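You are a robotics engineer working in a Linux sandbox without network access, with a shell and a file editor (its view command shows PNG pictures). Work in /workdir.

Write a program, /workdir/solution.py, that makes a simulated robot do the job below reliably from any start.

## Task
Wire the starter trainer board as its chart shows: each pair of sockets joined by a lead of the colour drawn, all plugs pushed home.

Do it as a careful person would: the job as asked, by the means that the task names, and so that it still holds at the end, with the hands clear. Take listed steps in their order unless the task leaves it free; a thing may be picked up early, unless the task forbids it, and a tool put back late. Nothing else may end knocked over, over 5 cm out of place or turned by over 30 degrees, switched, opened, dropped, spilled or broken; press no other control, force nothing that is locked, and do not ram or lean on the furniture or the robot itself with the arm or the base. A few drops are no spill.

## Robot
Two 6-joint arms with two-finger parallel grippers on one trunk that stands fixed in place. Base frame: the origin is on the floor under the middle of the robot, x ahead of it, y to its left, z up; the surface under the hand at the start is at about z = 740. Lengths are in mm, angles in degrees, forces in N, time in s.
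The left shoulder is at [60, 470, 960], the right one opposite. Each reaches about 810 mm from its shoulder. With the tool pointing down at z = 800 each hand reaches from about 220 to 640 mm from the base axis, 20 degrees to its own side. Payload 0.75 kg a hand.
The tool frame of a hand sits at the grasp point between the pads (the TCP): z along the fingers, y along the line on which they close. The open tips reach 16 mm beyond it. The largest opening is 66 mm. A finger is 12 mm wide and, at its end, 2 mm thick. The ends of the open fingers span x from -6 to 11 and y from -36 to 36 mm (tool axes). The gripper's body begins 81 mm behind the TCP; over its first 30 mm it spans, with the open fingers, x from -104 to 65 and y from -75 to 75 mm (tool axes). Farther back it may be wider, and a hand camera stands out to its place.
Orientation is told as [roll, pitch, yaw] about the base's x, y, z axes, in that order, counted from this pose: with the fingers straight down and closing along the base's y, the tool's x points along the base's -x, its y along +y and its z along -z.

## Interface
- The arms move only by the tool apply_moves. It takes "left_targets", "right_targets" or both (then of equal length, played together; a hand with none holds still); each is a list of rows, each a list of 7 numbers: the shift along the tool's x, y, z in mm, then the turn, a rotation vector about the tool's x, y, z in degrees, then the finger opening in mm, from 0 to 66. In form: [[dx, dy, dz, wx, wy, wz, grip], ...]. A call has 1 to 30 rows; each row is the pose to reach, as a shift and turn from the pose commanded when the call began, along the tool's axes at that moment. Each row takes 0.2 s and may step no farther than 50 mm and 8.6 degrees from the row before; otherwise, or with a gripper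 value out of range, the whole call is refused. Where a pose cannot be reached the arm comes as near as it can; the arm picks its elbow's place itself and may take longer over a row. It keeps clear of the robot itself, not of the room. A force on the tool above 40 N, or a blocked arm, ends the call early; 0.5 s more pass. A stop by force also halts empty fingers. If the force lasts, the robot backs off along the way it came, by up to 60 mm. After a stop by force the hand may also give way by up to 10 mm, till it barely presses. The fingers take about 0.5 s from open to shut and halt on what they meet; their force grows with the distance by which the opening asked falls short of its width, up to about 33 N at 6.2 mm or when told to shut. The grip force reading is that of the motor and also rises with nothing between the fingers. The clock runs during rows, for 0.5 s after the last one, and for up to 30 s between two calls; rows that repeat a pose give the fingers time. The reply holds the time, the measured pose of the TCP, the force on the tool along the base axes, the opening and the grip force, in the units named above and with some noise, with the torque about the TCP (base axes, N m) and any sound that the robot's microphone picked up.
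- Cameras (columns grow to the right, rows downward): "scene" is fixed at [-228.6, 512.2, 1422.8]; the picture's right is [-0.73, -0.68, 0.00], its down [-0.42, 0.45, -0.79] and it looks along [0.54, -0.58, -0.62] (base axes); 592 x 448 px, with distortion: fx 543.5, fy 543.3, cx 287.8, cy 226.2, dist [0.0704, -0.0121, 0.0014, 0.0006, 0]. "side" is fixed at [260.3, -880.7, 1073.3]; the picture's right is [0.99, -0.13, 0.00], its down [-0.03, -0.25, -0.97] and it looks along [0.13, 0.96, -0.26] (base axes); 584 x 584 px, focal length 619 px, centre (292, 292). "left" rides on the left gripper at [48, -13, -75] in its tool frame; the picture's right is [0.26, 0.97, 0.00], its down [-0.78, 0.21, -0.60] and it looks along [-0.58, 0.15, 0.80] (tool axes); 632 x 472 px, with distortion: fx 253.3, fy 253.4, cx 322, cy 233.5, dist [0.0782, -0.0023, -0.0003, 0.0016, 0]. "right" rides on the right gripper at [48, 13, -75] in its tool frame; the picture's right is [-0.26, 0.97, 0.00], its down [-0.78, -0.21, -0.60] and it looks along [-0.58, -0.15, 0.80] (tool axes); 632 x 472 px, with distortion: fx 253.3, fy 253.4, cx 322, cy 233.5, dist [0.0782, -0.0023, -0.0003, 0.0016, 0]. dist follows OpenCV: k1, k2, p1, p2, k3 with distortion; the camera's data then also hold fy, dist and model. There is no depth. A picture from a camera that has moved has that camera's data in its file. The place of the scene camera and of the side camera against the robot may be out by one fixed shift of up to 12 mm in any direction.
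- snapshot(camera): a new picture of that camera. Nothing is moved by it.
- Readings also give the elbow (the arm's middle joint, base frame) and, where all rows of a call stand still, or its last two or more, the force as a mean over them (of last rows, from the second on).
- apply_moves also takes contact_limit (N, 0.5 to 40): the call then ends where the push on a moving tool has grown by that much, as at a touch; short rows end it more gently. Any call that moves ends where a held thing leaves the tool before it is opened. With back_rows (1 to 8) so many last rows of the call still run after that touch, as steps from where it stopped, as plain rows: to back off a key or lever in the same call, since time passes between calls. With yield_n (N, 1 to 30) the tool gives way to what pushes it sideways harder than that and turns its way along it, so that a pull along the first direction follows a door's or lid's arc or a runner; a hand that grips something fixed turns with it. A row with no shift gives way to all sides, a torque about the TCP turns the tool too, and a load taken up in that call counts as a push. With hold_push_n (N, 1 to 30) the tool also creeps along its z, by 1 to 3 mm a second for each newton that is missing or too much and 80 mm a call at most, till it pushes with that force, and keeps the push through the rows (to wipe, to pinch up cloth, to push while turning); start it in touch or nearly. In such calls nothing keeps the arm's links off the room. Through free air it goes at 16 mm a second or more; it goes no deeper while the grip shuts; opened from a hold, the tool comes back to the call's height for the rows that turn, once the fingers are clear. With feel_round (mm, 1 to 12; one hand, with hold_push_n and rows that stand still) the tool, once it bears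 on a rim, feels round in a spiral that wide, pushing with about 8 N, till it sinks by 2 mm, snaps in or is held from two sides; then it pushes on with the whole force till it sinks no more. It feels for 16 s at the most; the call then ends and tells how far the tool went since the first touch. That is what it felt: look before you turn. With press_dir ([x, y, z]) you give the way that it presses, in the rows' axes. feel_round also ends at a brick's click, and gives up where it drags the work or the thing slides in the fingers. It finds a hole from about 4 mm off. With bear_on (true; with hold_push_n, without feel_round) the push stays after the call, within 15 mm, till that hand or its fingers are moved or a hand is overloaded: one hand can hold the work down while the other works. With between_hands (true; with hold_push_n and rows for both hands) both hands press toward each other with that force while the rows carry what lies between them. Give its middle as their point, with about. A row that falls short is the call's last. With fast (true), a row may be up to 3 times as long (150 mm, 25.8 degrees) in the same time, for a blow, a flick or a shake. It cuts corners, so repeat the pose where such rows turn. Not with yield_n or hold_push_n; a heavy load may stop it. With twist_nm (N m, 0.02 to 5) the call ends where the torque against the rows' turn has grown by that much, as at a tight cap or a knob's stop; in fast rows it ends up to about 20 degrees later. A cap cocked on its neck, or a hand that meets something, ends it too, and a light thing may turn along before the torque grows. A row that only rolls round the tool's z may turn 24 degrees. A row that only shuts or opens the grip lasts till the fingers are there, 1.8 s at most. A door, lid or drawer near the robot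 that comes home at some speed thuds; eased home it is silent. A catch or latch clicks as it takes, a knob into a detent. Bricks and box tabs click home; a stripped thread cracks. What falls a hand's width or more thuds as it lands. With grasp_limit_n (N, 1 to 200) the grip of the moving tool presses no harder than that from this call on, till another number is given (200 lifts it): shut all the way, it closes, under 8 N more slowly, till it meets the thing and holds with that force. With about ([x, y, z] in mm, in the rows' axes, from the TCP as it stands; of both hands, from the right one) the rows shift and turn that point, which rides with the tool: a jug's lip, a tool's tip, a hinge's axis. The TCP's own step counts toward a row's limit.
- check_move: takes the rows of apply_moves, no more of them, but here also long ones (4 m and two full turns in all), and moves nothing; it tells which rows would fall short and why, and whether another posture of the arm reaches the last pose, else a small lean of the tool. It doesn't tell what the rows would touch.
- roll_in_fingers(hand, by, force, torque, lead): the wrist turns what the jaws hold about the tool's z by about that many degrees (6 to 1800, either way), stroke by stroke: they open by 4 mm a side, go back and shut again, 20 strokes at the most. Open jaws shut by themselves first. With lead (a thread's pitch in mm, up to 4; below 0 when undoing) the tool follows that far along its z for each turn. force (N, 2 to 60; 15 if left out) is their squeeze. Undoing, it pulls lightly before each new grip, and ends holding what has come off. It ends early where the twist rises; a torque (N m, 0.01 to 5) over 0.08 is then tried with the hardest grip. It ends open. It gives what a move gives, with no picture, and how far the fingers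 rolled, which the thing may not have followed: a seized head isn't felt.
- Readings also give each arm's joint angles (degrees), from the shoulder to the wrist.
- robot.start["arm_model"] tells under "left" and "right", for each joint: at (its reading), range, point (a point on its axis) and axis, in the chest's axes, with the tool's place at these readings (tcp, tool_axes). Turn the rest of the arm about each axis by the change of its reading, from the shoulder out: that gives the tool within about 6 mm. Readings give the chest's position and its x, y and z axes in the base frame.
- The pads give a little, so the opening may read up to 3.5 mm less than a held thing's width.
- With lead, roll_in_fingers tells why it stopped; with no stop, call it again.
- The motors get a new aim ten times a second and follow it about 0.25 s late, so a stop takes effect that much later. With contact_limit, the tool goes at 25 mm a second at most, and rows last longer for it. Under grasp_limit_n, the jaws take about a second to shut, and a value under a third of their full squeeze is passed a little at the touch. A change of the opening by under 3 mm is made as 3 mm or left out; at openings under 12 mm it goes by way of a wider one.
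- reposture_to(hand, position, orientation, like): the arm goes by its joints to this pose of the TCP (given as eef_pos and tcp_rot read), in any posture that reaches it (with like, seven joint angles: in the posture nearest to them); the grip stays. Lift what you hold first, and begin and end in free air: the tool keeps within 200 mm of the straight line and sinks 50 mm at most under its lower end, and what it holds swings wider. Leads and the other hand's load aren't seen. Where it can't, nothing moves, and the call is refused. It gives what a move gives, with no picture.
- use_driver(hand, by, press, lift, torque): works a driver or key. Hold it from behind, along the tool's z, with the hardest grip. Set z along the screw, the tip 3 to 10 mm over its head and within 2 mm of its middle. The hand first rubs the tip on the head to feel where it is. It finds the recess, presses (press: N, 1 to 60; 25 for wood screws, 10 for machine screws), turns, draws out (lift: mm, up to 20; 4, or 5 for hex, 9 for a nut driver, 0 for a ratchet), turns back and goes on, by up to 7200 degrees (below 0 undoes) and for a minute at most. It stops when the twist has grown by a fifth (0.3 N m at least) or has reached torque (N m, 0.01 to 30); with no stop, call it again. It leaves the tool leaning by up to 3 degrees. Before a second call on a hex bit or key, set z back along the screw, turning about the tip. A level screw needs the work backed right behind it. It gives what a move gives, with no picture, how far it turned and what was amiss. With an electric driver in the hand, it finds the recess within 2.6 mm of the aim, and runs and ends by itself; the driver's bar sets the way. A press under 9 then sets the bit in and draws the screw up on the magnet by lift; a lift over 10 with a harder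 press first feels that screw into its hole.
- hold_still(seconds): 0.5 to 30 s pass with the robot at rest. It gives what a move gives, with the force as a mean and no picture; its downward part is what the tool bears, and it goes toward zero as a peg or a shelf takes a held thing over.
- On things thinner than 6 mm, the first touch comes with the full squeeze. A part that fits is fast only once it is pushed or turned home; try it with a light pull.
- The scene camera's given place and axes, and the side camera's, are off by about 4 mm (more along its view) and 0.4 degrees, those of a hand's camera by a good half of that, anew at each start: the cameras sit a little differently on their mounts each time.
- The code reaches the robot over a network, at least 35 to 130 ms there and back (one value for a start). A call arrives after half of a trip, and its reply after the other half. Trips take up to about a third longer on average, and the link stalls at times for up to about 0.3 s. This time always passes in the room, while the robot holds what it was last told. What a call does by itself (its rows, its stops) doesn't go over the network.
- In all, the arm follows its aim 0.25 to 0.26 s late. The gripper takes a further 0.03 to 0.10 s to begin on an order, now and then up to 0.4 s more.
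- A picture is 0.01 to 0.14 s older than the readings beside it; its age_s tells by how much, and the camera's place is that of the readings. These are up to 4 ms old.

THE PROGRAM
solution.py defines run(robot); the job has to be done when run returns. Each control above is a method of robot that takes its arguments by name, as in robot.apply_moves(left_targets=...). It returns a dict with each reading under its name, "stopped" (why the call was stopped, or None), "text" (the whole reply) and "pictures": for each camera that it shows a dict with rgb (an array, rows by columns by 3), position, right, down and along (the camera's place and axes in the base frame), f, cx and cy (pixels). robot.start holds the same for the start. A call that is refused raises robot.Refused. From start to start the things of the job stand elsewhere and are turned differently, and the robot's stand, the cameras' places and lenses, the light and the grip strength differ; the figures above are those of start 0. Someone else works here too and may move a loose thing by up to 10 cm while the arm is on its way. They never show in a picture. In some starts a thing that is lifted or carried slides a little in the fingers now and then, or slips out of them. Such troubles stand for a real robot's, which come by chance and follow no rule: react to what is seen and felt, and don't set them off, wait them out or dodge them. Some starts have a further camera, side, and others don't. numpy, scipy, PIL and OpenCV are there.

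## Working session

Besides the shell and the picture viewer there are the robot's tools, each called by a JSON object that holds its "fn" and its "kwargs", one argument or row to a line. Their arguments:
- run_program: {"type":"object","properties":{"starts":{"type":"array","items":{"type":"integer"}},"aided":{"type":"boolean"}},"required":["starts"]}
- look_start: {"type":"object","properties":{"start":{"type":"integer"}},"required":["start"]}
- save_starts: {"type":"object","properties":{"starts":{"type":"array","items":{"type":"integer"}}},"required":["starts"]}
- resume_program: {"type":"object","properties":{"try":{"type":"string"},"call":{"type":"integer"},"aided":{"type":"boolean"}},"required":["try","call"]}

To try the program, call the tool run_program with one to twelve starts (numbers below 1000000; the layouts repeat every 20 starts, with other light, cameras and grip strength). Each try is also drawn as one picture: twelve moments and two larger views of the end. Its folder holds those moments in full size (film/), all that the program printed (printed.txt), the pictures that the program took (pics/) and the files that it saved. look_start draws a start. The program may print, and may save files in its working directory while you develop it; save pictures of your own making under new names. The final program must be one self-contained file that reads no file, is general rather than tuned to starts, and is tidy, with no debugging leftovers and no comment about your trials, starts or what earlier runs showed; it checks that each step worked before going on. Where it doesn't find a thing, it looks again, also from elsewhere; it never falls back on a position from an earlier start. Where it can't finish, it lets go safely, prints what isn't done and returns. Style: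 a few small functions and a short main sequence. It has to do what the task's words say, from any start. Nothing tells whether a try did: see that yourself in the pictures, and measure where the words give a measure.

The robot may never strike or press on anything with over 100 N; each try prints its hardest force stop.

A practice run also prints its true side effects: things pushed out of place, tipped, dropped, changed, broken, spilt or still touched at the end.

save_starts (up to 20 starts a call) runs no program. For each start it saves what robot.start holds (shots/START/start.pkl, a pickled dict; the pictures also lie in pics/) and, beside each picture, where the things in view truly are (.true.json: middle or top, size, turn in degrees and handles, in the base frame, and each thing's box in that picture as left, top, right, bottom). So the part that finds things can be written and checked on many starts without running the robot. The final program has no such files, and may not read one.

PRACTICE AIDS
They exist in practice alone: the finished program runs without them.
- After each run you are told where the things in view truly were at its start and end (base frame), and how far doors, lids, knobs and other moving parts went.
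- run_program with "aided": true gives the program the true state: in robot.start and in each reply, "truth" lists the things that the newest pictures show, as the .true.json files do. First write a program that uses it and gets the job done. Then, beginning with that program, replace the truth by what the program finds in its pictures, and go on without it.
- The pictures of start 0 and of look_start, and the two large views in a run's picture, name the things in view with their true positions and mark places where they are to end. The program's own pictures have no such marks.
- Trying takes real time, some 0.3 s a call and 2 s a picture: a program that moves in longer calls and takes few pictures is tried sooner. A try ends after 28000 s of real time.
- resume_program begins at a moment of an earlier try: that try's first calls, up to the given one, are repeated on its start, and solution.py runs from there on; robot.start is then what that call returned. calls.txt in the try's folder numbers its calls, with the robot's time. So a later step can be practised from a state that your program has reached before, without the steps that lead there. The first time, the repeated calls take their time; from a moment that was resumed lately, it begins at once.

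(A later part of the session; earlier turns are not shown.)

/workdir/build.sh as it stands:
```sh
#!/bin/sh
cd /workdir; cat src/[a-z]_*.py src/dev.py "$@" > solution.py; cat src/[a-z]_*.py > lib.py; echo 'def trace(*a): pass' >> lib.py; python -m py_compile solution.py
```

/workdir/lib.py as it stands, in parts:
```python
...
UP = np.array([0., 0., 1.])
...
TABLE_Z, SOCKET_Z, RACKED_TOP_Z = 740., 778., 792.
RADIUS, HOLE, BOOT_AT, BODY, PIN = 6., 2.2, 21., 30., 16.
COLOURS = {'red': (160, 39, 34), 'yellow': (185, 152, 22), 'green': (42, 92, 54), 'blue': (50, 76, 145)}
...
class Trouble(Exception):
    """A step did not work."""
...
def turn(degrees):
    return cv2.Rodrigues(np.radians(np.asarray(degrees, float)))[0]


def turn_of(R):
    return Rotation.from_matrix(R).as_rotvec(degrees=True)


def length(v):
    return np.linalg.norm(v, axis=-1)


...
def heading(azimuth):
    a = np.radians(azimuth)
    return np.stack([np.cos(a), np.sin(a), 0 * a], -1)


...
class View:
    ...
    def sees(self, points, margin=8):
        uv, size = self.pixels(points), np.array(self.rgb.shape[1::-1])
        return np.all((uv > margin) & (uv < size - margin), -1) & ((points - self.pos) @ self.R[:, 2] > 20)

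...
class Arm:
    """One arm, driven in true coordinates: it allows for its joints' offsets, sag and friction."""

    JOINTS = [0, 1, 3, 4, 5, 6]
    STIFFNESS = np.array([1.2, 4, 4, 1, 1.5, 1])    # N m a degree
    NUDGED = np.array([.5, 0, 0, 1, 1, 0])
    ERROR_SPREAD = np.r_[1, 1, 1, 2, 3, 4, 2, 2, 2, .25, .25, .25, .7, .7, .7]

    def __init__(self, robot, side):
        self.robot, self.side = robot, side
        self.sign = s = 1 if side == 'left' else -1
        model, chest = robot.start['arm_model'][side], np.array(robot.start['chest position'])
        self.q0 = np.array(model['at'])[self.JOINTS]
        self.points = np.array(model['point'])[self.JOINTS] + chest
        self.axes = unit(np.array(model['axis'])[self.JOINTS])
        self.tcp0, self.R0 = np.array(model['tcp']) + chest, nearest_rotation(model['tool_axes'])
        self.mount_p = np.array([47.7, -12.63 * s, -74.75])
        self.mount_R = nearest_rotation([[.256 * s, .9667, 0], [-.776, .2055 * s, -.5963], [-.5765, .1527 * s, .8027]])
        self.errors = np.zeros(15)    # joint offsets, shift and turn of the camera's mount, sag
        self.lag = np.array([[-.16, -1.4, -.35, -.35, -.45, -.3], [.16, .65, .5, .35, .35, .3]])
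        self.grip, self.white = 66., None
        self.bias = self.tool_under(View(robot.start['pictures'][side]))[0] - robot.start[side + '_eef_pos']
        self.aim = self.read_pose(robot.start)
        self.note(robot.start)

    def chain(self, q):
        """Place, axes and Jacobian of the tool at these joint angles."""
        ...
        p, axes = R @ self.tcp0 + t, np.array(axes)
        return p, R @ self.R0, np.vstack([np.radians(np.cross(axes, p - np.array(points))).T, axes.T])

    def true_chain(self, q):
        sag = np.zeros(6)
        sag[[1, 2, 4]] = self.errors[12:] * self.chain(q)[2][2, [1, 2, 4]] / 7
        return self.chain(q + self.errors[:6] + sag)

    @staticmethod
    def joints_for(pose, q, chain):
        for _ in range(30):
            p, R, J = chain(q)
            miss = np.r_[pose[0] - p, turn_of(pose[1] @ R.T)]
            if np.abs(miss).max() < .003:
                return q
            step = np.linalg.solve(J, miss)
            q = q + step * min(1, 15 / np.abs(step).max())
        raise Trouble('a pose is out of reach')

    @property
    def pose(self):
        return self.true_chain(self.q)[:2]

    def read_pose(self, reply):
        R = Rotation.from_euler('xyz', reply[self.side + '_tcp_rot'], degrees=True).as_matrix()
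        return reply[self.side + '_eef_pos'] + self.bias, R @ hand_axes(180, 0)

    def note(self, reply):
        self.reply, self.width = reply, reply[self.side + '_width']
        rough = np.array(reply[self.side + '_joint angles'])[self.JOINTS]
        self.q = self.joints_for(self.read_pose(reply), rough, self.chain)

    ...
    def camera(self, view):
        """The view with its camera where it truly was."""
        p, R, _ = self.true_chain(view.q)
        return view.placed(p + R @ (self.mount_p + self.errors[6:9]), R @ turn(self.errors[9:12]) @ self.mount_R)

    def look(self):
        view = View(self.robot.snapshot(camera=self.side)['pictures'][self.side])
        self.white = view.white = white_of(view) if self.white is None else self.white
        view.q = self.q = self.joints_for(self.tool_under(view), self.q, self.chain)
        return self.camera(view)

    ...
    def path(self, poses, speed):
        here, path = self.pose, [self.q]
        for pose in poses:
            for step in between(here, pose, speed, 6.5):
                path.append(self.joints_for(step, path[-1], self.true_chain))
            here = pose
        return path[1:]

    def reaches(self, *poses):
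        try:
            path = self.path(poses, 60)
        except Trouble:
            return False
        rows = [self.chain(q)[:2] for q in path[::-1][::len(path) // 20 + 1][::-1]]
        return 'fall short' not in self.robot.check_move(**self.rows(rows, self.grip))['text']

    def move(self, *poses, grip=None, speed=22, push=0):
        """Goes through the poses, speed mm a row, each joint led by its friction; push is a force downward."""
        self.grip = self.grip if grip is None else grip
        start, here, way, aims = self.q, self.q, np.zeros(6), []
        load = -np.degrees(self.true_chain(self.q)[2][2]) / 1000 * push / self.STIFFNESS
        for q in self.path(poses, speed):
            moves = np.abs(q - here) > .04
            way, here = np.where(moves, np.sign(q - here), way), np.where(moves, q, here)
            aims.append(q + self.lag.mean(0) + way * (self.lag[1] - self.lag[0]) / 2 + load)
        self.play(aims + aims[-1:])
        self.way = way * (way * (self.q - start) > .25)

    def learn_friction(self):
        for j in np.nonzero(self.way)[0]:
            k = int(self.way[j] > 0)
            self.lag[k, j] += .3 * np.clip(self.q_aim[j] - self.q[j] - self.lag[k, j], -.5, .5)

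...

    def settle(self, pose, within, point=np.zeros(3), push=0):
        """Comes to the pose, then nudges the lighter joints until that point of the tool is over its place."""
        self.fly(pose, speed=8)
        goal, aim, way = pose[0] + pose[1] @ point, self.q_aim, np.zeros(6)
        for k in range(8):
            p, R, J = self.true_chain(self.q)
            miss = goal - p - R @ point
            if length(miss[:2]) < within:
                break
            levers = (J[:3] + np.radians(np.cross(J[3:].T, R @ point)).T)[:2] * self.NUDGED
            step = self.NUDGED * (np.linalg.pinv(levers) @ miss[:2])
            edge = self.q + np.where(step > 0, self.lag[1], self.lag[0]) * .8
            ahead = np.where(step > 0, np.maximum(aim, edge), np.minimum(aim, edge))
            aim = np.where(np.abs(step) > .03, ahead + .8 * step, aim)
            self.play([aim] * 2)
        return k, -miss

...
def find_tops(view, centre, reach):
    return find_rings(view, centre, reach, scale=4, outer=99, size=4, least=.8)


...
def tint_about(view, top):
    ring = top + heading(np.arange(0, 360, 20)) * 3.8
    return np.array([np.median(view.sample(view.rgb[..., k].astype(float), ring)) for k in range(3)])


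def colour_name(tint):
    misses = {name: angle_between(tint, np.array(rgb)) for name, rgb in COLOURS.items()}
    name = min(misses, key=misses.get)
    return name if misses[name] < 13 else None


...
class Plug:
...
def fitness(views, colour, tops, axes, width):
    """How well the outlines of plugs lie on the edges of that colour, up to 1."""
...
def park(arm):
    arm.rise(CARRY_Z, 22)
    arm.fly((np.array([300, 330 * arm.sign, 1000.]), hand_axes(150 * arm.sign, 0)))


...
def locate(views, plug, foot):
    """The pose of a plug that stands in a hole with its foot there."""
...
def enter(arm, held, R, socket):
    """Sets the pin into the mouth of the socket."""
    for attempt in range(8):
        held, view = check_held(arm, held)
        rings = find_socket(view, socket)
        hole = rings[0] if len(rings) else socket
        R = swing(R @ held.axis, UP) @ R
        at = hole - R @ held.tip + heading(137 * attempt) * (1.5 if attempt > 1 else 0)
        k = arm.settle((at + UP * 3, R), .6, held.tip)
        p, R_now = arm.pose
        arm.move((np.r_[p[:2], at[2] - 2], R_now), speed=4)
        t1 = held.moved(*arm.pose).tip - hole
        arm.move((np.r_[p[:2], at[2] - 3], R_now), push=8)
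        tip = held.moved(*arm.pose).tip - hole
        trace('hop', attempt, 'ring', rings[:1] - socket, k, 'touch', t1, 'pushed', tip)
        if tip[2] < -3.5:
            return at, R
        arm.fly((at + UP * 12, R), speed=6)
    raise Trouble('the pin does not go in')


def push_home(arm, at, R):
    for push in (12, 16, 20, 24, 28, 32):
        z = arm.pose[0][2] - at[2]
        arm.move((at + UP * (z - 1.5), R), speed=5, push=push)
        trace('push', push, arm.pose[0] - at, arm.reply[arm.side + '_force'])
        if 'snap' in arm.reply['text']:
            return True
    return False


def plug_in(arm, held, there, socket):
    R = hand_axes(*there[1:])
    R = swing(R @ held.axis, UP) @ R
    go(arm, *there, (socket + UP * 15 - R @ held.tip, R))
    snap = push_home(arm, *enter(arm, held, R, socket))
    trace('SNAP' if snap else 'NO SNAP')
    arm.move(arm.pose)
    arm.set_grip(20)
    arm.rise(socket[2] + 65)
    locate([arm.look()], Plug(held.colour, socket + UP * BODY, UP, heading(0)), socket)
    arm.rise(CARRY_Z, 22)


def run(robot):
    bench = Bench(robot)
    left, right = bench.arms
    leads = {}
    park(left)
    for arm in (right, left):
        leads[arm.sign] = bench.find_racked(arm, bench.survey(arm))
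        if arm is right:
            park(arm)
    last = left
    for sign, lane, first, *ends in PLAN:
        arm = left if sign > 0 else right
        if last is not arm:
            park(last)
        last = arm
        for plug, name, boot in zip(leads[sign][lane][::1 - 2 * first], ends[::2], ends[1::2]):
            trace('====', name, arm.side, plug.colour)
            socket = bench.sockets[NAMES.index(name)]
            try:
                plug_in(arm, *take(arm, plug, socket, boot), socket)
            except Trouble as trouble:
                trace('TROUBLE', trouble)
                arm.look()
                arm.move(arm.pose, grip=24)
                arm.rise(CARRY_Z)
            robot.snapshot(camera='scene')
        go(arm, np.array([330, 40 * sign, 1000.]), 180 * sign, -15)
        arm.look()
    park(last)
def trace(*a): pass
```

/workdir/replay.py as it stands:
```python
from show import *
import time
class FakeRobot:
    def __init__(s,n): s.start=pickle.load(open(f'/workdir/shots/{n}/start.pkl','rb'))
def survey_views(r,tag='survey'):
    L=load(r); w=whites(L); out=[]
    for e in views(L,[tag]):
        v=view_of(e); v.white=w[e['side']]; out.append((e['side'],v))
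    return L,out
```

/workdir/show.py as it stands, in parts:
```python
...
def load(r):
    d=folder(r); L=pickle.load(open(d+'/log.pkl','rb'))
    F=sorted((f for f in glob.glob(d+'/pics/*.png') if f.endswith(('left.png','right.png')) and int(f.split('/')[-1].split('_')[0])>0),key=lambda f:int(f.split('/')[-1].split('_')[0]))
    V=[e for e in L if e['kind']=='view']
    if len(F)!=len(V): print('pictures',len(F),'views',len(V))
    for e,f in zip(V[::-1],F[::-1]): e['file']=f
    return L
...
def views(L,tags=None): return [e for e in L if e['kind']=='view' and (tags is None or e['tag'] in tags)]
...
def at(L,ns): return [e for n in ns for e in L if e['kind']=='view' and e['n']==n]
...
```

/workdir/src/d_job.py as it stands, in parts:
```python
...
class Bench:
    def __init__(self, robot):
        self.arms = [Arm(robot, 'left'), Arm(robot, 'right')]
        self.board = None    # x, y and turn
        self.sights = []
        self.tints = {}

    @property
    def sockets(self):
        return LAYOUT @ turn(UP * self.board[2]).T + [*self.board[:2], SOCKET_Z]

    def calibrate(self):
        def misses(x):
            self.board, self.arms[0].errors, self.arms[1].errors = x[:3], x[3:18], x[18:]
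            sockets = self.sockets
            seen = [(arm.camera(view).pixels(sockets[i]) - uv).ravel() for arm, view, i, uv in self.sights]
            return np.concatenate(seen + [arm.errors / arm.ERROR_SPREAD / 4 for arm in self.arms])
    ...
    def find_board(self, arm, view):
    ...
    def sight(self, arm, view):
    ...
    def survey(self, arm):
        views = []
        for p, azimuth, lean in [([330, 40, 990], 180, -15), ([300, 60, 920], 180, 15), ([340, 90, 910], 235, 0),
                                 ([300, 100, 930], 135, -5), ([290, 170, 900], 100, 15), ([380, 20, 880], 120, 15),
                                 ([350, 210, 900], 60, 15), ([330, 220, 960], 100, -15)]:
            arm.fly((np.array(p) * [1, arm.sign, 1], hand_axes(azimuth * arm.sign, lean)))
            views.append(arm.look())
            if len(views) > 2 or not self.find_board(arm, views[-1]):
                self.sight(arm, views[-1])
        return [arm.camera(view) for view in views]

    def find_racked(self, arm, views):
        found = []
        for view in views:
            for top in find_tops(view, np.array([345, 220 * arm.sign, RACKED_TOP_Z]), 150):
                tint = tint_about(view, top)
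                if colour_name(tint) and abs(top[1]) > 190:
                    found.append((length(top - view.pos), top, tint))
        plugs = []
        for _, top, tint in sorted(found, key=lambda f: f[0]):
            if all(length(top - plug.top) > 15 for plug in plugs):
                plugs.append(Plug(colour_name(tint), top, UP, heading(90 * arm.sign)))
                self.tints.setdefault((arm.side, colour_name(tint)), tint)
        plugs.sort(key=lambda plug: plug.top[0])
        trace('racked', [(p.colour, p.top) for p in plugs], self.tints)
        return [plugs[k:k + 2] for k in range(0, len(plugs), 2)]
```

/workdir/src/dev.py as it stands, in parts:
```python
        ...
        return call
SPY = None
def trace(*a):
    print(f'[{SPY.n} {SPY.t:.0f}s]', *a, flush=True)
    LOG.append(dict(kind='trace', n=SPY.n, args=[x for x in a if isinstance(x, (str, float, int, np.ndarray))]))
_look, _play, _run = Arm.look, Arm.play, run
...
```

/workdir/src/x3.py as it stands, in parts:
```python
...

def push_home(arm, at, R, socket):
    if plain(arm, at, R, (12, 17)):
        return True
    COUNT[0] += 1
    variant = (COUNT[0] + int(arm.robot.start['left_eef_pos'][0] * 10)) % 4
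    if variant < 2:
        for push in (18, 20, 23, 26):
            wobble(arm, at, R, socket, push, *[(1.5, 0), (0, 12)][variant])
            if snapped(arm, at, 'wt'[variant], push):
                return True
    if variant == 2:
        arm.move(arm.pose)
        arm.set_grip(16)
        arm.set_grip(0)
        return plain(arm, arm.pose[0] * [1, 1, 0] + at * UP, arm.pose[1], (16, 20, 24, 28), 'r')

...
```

View /workdir/v/a.png

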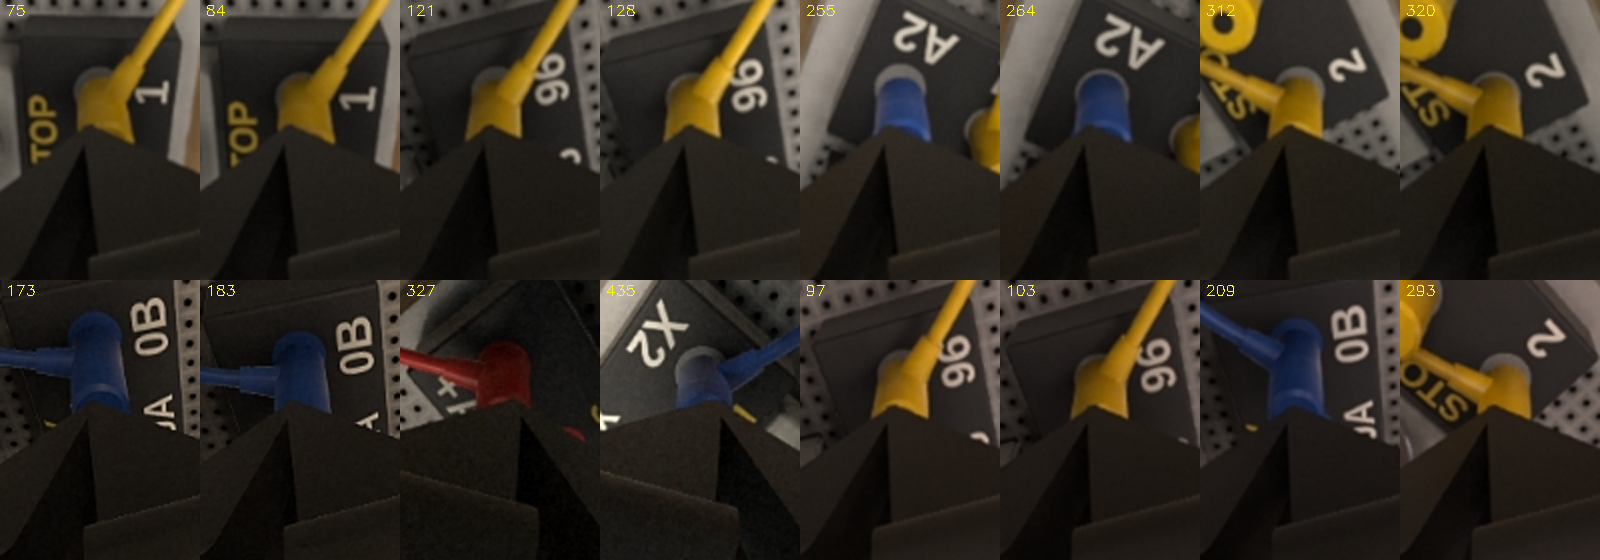

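```bash
cd /workdir; python - <<'E'
from replay import *
import io,contextlib
rows={}
for r in ('12_3','12_4','13_5','13_6','13_8','13_9'):
    with contextlib.redirect_stdout(io.StringIO()): L=load(r)
    for e in L:
        if e['kind']=='move' and e['tag']=='fly' and len(e['aims'])>2:
            d=e['aims'][-1]-e['q']; a=e['aims']; 
            step=a[-2]-a[-3]
            reach=np.hypot(e['pose'][0][0]-60,abs(e['pose'][0][1]-470*(1 if e['side']=='left' else -1)))
            rows.setdefault((r,e['side']),[]).append(np.r_[reach,step,d])
for j in (1,2,4):
    print('joint',j)
    for k,v in rows.items():
        v=np.array(v); out=[]
        for sg in (-1,1):
            m=sg*v[:,1+j]>.3
            if m.sum()>4:
                c=np.polyfit((v[m,0]-450)/100,v[m,7+j],1); out.append((int(m.sum()),c.round(2).tolist(),round(float(np.std(v[m,7+j]-np.polyval(c,(v[m,0]-450)/100))),2)))
        print(' ',k,out)
E
```

```text
joint 1
  ('12_3', 'left') [(18, [-0.58, -1.88], 0.16), (40, [-0.19, 0.58], 0.13)]
  ('12_3', 'right') [(13, [-0.41, -1.35], 0.16), (41, [-0.11, 0.79], 0.13)]
  ('12_4', 'left') [(14, [-0.62, -1.87], 0.21), (40, [-0.17, 0.51], 0.18)]
  ('12_4', 'right') [(14, [-0.45, -1.38], 0.24), (39, [-0.14, 0.83], 0.11)]
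  ('13_5', 'left') [(16, [-0.67, -2.23], 0.4), (43, [-0.25, 0.0], 0.36)]
  ('13_5', 'right') [(10, [-0.42, -1.34], 0.13), (37, [-0.25, 0.66], 0.17)]
  ('13_6', 'left') [(12, [-0.53, -1.58], 0.16), (46, [-0.13, 0.5], 0.11)]
  ('13_6', 'right') [(15, [-0.33, -1.46], 0.21), (45, [-0.19, 0.74], 0.2)]
  ('13_8', 'left') [(12, [-0.77, -1.93], 0.37), (42, [-0.45, 0.26], 0.53)]
  ('13_8', 'right') [(12, [-0.54, -1.76], 0.52), (38, [-0.29, 0.48], 0.47)]
  ('13_9', 'left') [(14, [-0.52, -1.93], 0.51), (41, [-0.2, 0.17], 0.46)]
  ('13_9', 'right') [(11, [-0.3, -1.64], 0.57), (38, [-0.26, 0.43], 0.52)]
joint 2
  ('12_3', 'left') [(13, [0.02, -0.4], 0.32), (34, [0.21, 0.7], 0.19)]
  ('12_3', 'right') [(16, [0.06, -0.43], 0.19), (32, [0.12, 0.39], 0.19)]
  ('12_4', 'left') [(16, [0.18, -0.25], 0.36), (35, [0.16, 0.62], 0.32)]
  ('12_4', 'right') [(19, [0.06, -0.5], 0.22), (33, [0.05, 0.39], 0.17)]
  ('13_5', 'left') [(15, [-0.04, -0.62], 0.3), (38, [-0.01, 0.3], 0.24)]
  ('13_5', 'right') [(11, [0.43, -0.16], 0.42), (34, [0.32, 0.54], 0.23)]
  ('13_6', 'left') [(16, [-0.05, -0.51], 0.27), (36, [0.04, 0.35], 0.21)]
  ('13_6', 'right') [(19, [0.09, -0.25], 0.42), (36, [0.2, 0.59], 0.24)]
  ('13_8', 'left') [(13, [0.35, 0.07], 0.69), (36, [0.65, 1.1], 0.77)]
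  ('13_8', 'right') [(16, [-0.07, -0.45], 0.69), (31, [0.33, 0.37], 0.41)]
  ('13_9', 'left') [(10, [-0.19, -0.59], 0.28), (33, [-0.03, 0.09], 0.3)]
  ('13_9', 'right') [(10, [0.07, -0.51], 0.51), (33, [0.21, 0.43], 0.3)]
joint 4
  ('12_3', 'left') [(41, [-0.14, -0.49], 0.22), (18, [-0.17, 0.13], 0.21)]
  ('12_3', 'right') [(38, [-0.08, -0.27], 0.21), (18, [-0.14, 0.3], 0.13)]
  ('12_4', 'left') [(39, [-0.07, -0.36], 0.22), (16, [-0.22, 0.03], 0.23)]
  ('12_4', 'right') [(36, [-0.08, -0.34], 0.23), (19, [-0.23, 0.23], 0.24)]
  ('13_5', 'left') [(43, [-0.04, -0.31], 0.22), (19, [-0.06, 0.14], 0.2)]
  ('13_5', 'right') [(38, [-0.27, -0.36], 0.24), (13, [-0.33, 0.16], 0.23)]
  ('13_6', 'left') [(45, [-0.09, -0.26], 0.2), (15, [-0.05, 0.25], 0.25)]
  ('13_6', 'right') [(43, [-0.16, -0.47], 0.25), (18, [-0.07, 0.12], 0.31)]
  ('13_8', 'left') [(42, [-0.35, -0.52], 0.4), (14, [-0.28, 0.12], 0.37)]
  ('13_8', 'right') [(37, [-0.17, -0.27], 0.29), (16, [-0.05, 0.21], 0.34)]
  ('13_9', 'left') [(43, [-0.05, -0.33], 0.23), (13, [0.07, 0.17], 0.2)]
  ('13_9', 'right') [(37, [-0.12, -0.33], 0.26), (14, [-0.07, 0.22], 0.29)]
```

```bash
cd /workdir; python - <<'E'
s=open('src/b_arm.py').read()
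def rep(a,b):
    global s
    assert a in s,a
    s=s.replace(a,b)
rep("np.r_[1, 1, 1, 2, 3, 4, 2, 2, 2, .25, .25, .25, .7, .7, .7]","np.r_[1, 1, 1, 3, 3, 4, 2, 2, 2, .25, .25, .25, 6, 6, 4]")
rep("shift and turn of the camera's mount, sag","shift and turn of the camera's mount, shift of the shoulder")
rep("    NUDGED =","    DROOP = np.array([0, -.22, .12, 0, -.1, 0])    # degrees for each 100 mm of reach\n    NUDGED =")
rep(s[s.index("        sag = np.zeros(6)"):s.index("    @staticmethod")],'''        p, R, J = self.chain(q + self.errors[:6])
        return p + self.errors[12:], R, J

''')
rep(s[s.index("    @staticmethod"):s.index("    @property\n    def pose")],'''    @staticmethod
    def joints_for(pose, q, chain):
        for _ in range(30):
            p, R, J = chain(q)
            miss = np.r_[pose[0] - p, turn_of(pose[1] @ R.T)]
            if np.abs(miss).max() < .003:
                break
            step = np.linalg.solve(J.T @ J + .002 * np.eye(6), J.T @ miss)
            q = q + step * min(1, 15 / np.abs(step).max())
        return q

''')
rep("        self.reply, self.width = reply, reply[self.side + '_width']\n","        self.reply, self.width = reply, reply[self.side + '_width']\n        self.snapped = self.snapped or 'snap' in reply['text']\n")
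rep("self.grip, self.white = 66., None","self.grip, self.white, self.snapped = 66., None, False")
rep('''                path.append(self.joints_for(step, path[-1], self.true_chain))
''','''                path.append(self.joints_for(step, path[-1], self.true_chain))
                if length(self.true_chain(path[-1])[0] - step[0]) > 1:
                    raise Trouble('a pose is out of reach')
''')
rep("        return 'fall short' not in","        return min(q[2] for q in path) > 35 and 'fall short' not in")
rep('''        load = -np.degrees(self.true_chain(self.q)[2][2]) / 1000 * push / self.STIFFNESS
''','')
rep('''            aims.append(q + self.lag.mean(0) + way * (self.lag[1] - self.lag[0]) / 2 + load)
''','''            aims.append(q + self.give(q, push) + self.lag.mean(0) + way * (self.lag[1] - self.lag[0]) / 2)
''')
rep("    def move(self",'''    def give(self, q, push=0):
        """How far the joints give under the arm's weight and a push downward."""
        levers = -np.degrees(self.true_chain(q)[2][2])
        return self.DROOP * (levers[1] - 450) / 100 + levers / 1000 * push / self.STIFFNESS

    def move(self''')
rep("        for j in np.nonzero(self.way)[0]:","        lag = self.q_aim - self.q - self.give(self.q)\n        for j in np.nonzero(self.way)[0]:")
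rep("self.q_aim[j] - self.q[j] - self.lag[k, j]","lag[j] - self.lag[k, j]")
rep("edge = self.q + np.where","edge = self.q + self.give(self.q) + np.where")
rep("point=np.zeros(3), push=0)","point=np.zeros(3))")
open('src/b_arm.py','w').write(s)

s=open('src/d_job.py').read()
rep("        return [arm.camera(view) for view in views]\n","        return views\n")
rep(s[s.index("    def find_racked"):],'''    def find_racked(self, arm, views):
        """The leads in the rack on the arm's side, as pairs of plugs from near to far."""
        found = []
        for view in map(arm.camera, views):
            for top in find_tops(view, np.array([345, 220 * arm.sign, RACKED_TOP_Z]), 150):
                colour = colour_name(tint_about(view, top) / view.white)
                if colour and abs(top[1]) > 190:
                    found.append((length(top - view.pos), top, colour))
        plugs = []
        for _, top, colour in sorted(found, key=lambda f: f[0]):
            if sum(length(top - f[1]) < 4 for f in found) > 1 and all(length(top - plug.top) > 15 for plug in plugs):
                plugs.append(Plug(colour, top, UP, heading(90 * arm.sign)))
        plugs.sort(key=lambda plug: plug.top[0])
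        trace('racked', [(p.colour, p.top, sum(length(p.top - f[1]) < 4 for f in found)) for p in plugs], len(found))
        return [plugs[k:k + 2] for k in range(0, len(plugs), 2)]
''')
rep("        self.tints = {}\n","")
open('src/d_job.py','w').write(s)

s=open('src/e_steps.py').read()
rep(s[s.index("def push_home"):s.index("def plug_in")],'''def push_home(arm, at, R, socket):
    """Pushes ever harder till the plug snaps in, then once more. Twisting keeps the pin from binding."""
    for push, twist in ((12, 0), (16, 12), (18, 12), (20, 12), (23, 12), (26, 12)):
        was_in = arm.snapped
        p = at + UP * (arm.pose[0][2] - at[2] - 1.5)
        turns = [turn(UP * twist * k) for k in (0, 1, -1, 0)]
        arm.move(*[(socket + W @ (p - socket), W @ R) for W in turns], push=push)
        trace('push', 't%d' % push, arm.pose[0] - at, arm.reply[arm.side + '_force'], arm.reply[arm.side + '_gripper_force'], arm.snapped)
        if was_in:
            break
    return arm.snapped


''')
rep("    snap = push_home","    arm.snapped = False\n    snap = push_home")
rep("    locate([arm.look()], Plug(held.colour, socket + UP * BODY, UP, heading(0)), socket)\n","    arm.look()\n")
rep('''        leads[arm.sign] = bench.find_racked(arm, bench.survey(arm))
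        if arm is right:
            park(arm)
''','''        views[arm] = bench.survey(arm)
        if arm is right:
            park(arm)
    leads = {arm.sign: bench.find_racked(arm, views[arm]) for arm in views}
''')
rep("    leads = {}\n","    views = {}\n")
rep("k = arm.settle((at + UP * 3, R)","k = arm.settle((at + UP * 4, R)")
rep("            robot.snapshot(camera='scene')\n","")
open('src/e_steps.py','w').write(s)

s=open('src/dev.py').read()
rep("    print(f'[{SPY.n} {SPY.t:.0f}s]', *a, flush=True)\n","    print(f'[{SPY.n} {SPY.t:.0f}s]', *a, file=TRACE, flush=True)\n    if a[0] in ('TROUBLE', 'NO SNAP'):\n        print(SPY.n, str(a)[:60])\n")
rep("SPY = None\n","SPY, TRACE = None, open('trace.txt', 'w')\n")
open('src/dev.py','w').write(s)
E
./build.sh; sed -i "s/^def trace(\*a): pass/def trace(*a):\n    if VERBOSE: print(*a)\nVERBOSE=[]/" lib.py; sed -i "s/echo 'def trace(\*a): pass' >> lib.py/printf 'VERBOSE=[]\\\\ndef trace(*a):\\\\n    if VERBOSE: print(*a)\\\\n' >> lib.py/" build.sh; ./build.sh; tail -4 lib.py; python - <<'E' | sed 's/array//g; s/  */ /g; s/np.int64//g'
from replay import *
for r in ('12_3','13_5','13_8','13_10'):
    L,V=survey_views(r); b=Bench(FakeRobot(r.split('_')[1])); arms={a.side:a for a in b.arms}; W={}
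    for k,(side,v) in enumerate(V):
        arm=arms[side]; v=arm.camera(v); W.setdefault(arm,[]).append(v)
        if k%8>1 or not b.find_board(arm,v): b.sight(arm,v)
    print(r,b.board,[len(s[2]) for s in b.sights])
    VERBOSE.append(1)
    for arm in W: b.find_racked(arm,W[arm])
    VERBOSE.clear()
E
```

```text
    park(last)
VERBOSE=[]
def trace(*a):
    if VERBOSE: print(*a)
12_3 [317.6 1.99 0.25] [13, 11, 6, 9, 10, 6, 7, 5, 12, 11, 7, 10, 10, 5, 7, 5]
racked [('yellow', ([ 216.02, -218.18, 792. ]), (3)), ('yellow', ([ 251.82, -217.88, 792. ]), (4)), ('yellow', ([ 287.58, -217.54, 792. ]), (5)), ('yellow', ([ 323.59, -217.77, 792. ]), (7)), ('yellow', ([ 359.58, -216.89, 792. ]), (6)), ('yellow', ([ 395.72, -216.59, 792. ]), (5)), ('blue', ([ 432.08, -217.06, 792. ]), (2)), ('blue', ([ 468.66, -216.72, 792. ]), (2))] 35
racked [('red', ([213.95, 221.47, 792. ]), (3)), ('red', ([285. , 221.84, 792. ]), (3)), ('red', ([321.5 , 222.08, 792. ]), (5)), ('blue', ([357.14, 221.88, 792. ]), (6)), ('blue', ([393.34, 221.95, 792. ]), (3)), ('green', ([430.59, 222.88, 792. ]), (4)), ('green', ([465.65, 222.89, 792. ]), (2))] 27
13_5 [323.23 0.45 0.39] [13, 12, 6, 9, 9, 9, 5, 5, 12, 11, 10, 10, 5, 9, 6]
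racked [('yellow', ([ 222.06, -220.4 , 792. ]), (3)), ('yellow', ([ 257.94, -220.13, 792. ]), (3)), ('yellow', ([ 293.85, -219.83, 792. ]), (5)), ('yellow', ([ 329.79, -219.55, 792. ]), (7)), ('yellow', ([ 365.73, -219.27, 792. ]), (6)), ('yellow', ([ 401.64, -218.78, 792. ]), (5)), ('blue', ([ 437.78, -218.76, 792. ]), (3)), ('blue', ([ 474.3 , -219.38, 792. ]), (2))] 35
racked [('red', ([254.54, 219.57, 792. ]), (2)), ('red', ([290.7 , 220.05, 792. ]), (3)), ('red', ([326.79, 220.5 , 792. ]), (5)), ('blue', ([362.67, 220.63, 792. ]), (6)), ('blue', ([398.8 , 221.11, 792. ]), (4)), ('green', ([435.01, 221.33, 792. ]), (4)), ('green', ([470.52, 221.52, 792. ]), (4))] 29
13_8 [324.27 -1.43 -0.01] [13, 12, 7, 9, 9, 7, 7, 5, 13, 12, 7, 10, 10, 6, 8, 6]
racked [('yellow', ([ 221.15, -221.66, 792. ]), (3)), ('yellow', ([ 257.04, -221.65, 792. ]), (4)), ('yellow', ([ 293.01, -221.62, 792. ]), (5)), ('yellow', ([ 329.01, -221.63, 792. ]), (7)), ('yellow', ([ 365.11, -221.53, 792. ]), (7)), ('yellow', ([ 401.12, -221.6 , 792. ]), (6)), ('blue', ([ 437.48, -221.54, 792. ]), (2))] 35
racked [('red', ([221. , 218.71, 792. ]), (2)), ('red', ([257.06, 218.69, 792. ]), (2)), ('red', ([293.1 , 219.08, 792. ]), (4)), ('red', ([329.15, 218.54, 792. ]), (6)), ('blue', ([365.62, 218.65, 792. ]), (6)), ('blue', ([401.73, 218.64, 792. ]), (5)), ('green', ([437.52, 218.67, 792. ]), (3)), ('green', ([474.47, 219.79, 792. ]), (2))] 30
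13_10 [325.39 7.18 0.79] [11, 13, 9, 10, 9, 10, 6, 13, 10, 7, 11, 10, 8, 9, 6]
racked [('yellow', ([ 223.99, -213.89, 792. ]), (3)), ('yellow', ([ 260.28, -213.31, 792. ]), (4)), ('yellow', ([ 296.52, -212.77, 792. ]), (6)), ('yellow', ([ 332.84, -212.31, 792. ]), (6)), ('yellow', ([ 369.1, -211.8, 792. ]), (5)), ('yellow', ([ 405.42, -211.25, 792. ]), (5)), ('blue', ([ 441.67, -210.75, 792. ]), (3)), ('blue', ([ 478. , -210.28, 792. ]), (2))] 34
racked [('red', ([219.36, 225.69, 792. ]), (3)), ('red', ([291.32, 226.66, 792. ]), (2)), ('red', ([327.56, 227.05, 792. ]), (5)), ('blue', ([363.39, 227.72, 792. ]), (6)), ('blue', ([399.26, 228.3 , 792. ]), (4)), ('green', ([435.95, 229.21, 792. ]), (2)), ('green', ([471.96, 229.8 , 792. ]), (2))] 25
```

```bash
cd /workdir; python - <<'E'
s=open('src/d_job.py').read()
s=s[:s.index("    def find_racked")]+'''    def find_racked(self, arm, views):
        """The leads in the rack on the arm's side, as pairs of plugs from near to far."""
        X, Y = np.meshgrid(np.arange(180., 520, 2), np.arange(190., 260, 2) * arm.sign)
        tops = np.c_[X.ravel(), Y.ravel(), np.full(X.size, RACKED_TOP_Z)]
        views, plugs = [arm.camera(view) for view in views], []
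        for colour in COLOURS:
            scores = [fitness([view], colour, tops, UP + 0 * tops, 2.5) * view.sees(tops) for view in views]
            score = np.sort(scores, 0)[-3:].mean(0).reshape(X.shape)
            peaks = (score == ndimage.maximum_filter(score, 15)) & (score > .2)
            trace(colour, tops[peaks.ravel()][:, :2].tolist(), score[peaks])
            plugs += [Plug(colour, top, UP, heading(90 * arm.sign)) for top in tops[(peaks & (score > .4)).ravel()]]
        plugs.sort(key=lambda plug: plug.top[0])
        return [plugs[k:k + 2] for k in range(0, len(plugs), 2)]
'''
open('src/d_job.py','w').write(s)
E
./build.sh; cat > rack_t.py <<'E'
from replay import *
for r in sys.argv[1:]:
    L,V=survey_views(r); b=Bench(FakeRobot(r.split('_')[1])); arms={a.side:a for a in b.arms}; W={}
    for k,(side,v) in enumerate(V):
        arm=arms[side]; v=arm.camera(v); W.setdefault(arm,[]).append(v)
        if k%8>1 or not b.find_board(arm,v): b.sight(arm,v)
    print(r,b.board,[len(s[2]) for s in b.sights])
    VERBOSE.append(1); t=time.time()
    for arm in W: b.find_racked(arm,W[arm])
    VERBOSE.clear(); print(time.time()-t)
E
python rack_t.py 12_3 13_5 13_8 13_10 | sed 's/array//g; s/  */ /g; s/\.0//g' | grep -v "\[\] \[\]"
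```

```text
12_3 [317.6 1.99 0.25] [13, 11, 6, 9, 10, 6, 7, 5, 12, 11, 7, 10, 10, 5, 7, 5]
yellow [[216, -218], [252, -218], [288, -218], [324, -218], [360, -218], [396, -218], [288, -258]] [0.49 0.57 0.59 0.59 0.57 0.58 0.21]
blue [[432, -218], [470, -220]] [0.6 0.56]
red [[214, 222], [250, 222], [286, 222], [322, 222]] [0.61 0.59 0.62 0.62]
green [[430, 224], [466, 224]] [0.56 0.39]
blue [[358, 222], [394, 222]] [0.68 0.71]
4.7988362312316895
13_5 [323.23 0.45 0.39] [13, 12, 6, 9, 9, 9, 5, 5, 12, 11, 10, 10, 5, 9, 6]
yellow [[402, -218], [222, -220], [258, -220], [294, -220], [330, -220], [366, -220], [330, -258]] [0.51 0.47 0.53 0.64 0.63 0.57 0.22]
blue [[472, -218], [438, -220]] [0.45 0.54]
red [[218, 220], [254, 220], [290, 220], [326, 220]] [0.63 0.66 0.66 0.67]
green [[436, 222], [472, 222]] [0.58 0.55]
blue [[362, 220], [398, 220]] [0.66 0.59]
4.931659936904907
13_8 [324.27 -1.43 -01] [13, 12, 7, 9, 9, 7, 7, 5, 13, 12, 7, 10, 10, 6, 8, 6]
yellow [[220, -222], [256, -222], [292, -222], [330, -222], [366, -222], [402, -222]] [0.46 0.55 0.57 0.54 0.56 0.57]
blue [[438, -222], [474, -224]] [0.61 0.39]
red [[222, 218], [256, 218], [292, 218], [330, 218], [330, 258]] [0.61 0.64 0.66 0.67 0.22]
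green [[438, 220], [474, 220]] [0.57 0.47]
blue [[366, 218], [402, 218]] [0.67 0.69]
518981218338013
13_10 [325.39 7.18 0.79] [11, 13, 9, 10, 9, 10, 6, 13, 10, 7, 11, 10, 8, 9, 6]
yellow [[296, -212], [332, -212], [370, -212], [406, -212], [224, -214], [260, -214]] [0.54 0.52 0.53 0.55 0.43 0.52]
blue [[478, -210], [442, -212]] [0.62 0.62]
red [[220, 226], [256, 226], [292, 226], [328, 228]] [0.63 0.6 0.6 0.64]
green [[436, 230], [472, 230]] [0.52 0.49]
blue [[364, 228], [400, 228]] [0.74 0.63]
5.292975664138794
```

```bash
cd /workdir; sed -i 's/(score > .4)/(score > .3)/; s/(\[330, 220, 960\], 100, -15)\]/([420, 220, 960], 100, -15), ([300, 220, 960], 100, -15)]/' src/d_job.py; ./build.sh
```

```text
(no output)
```

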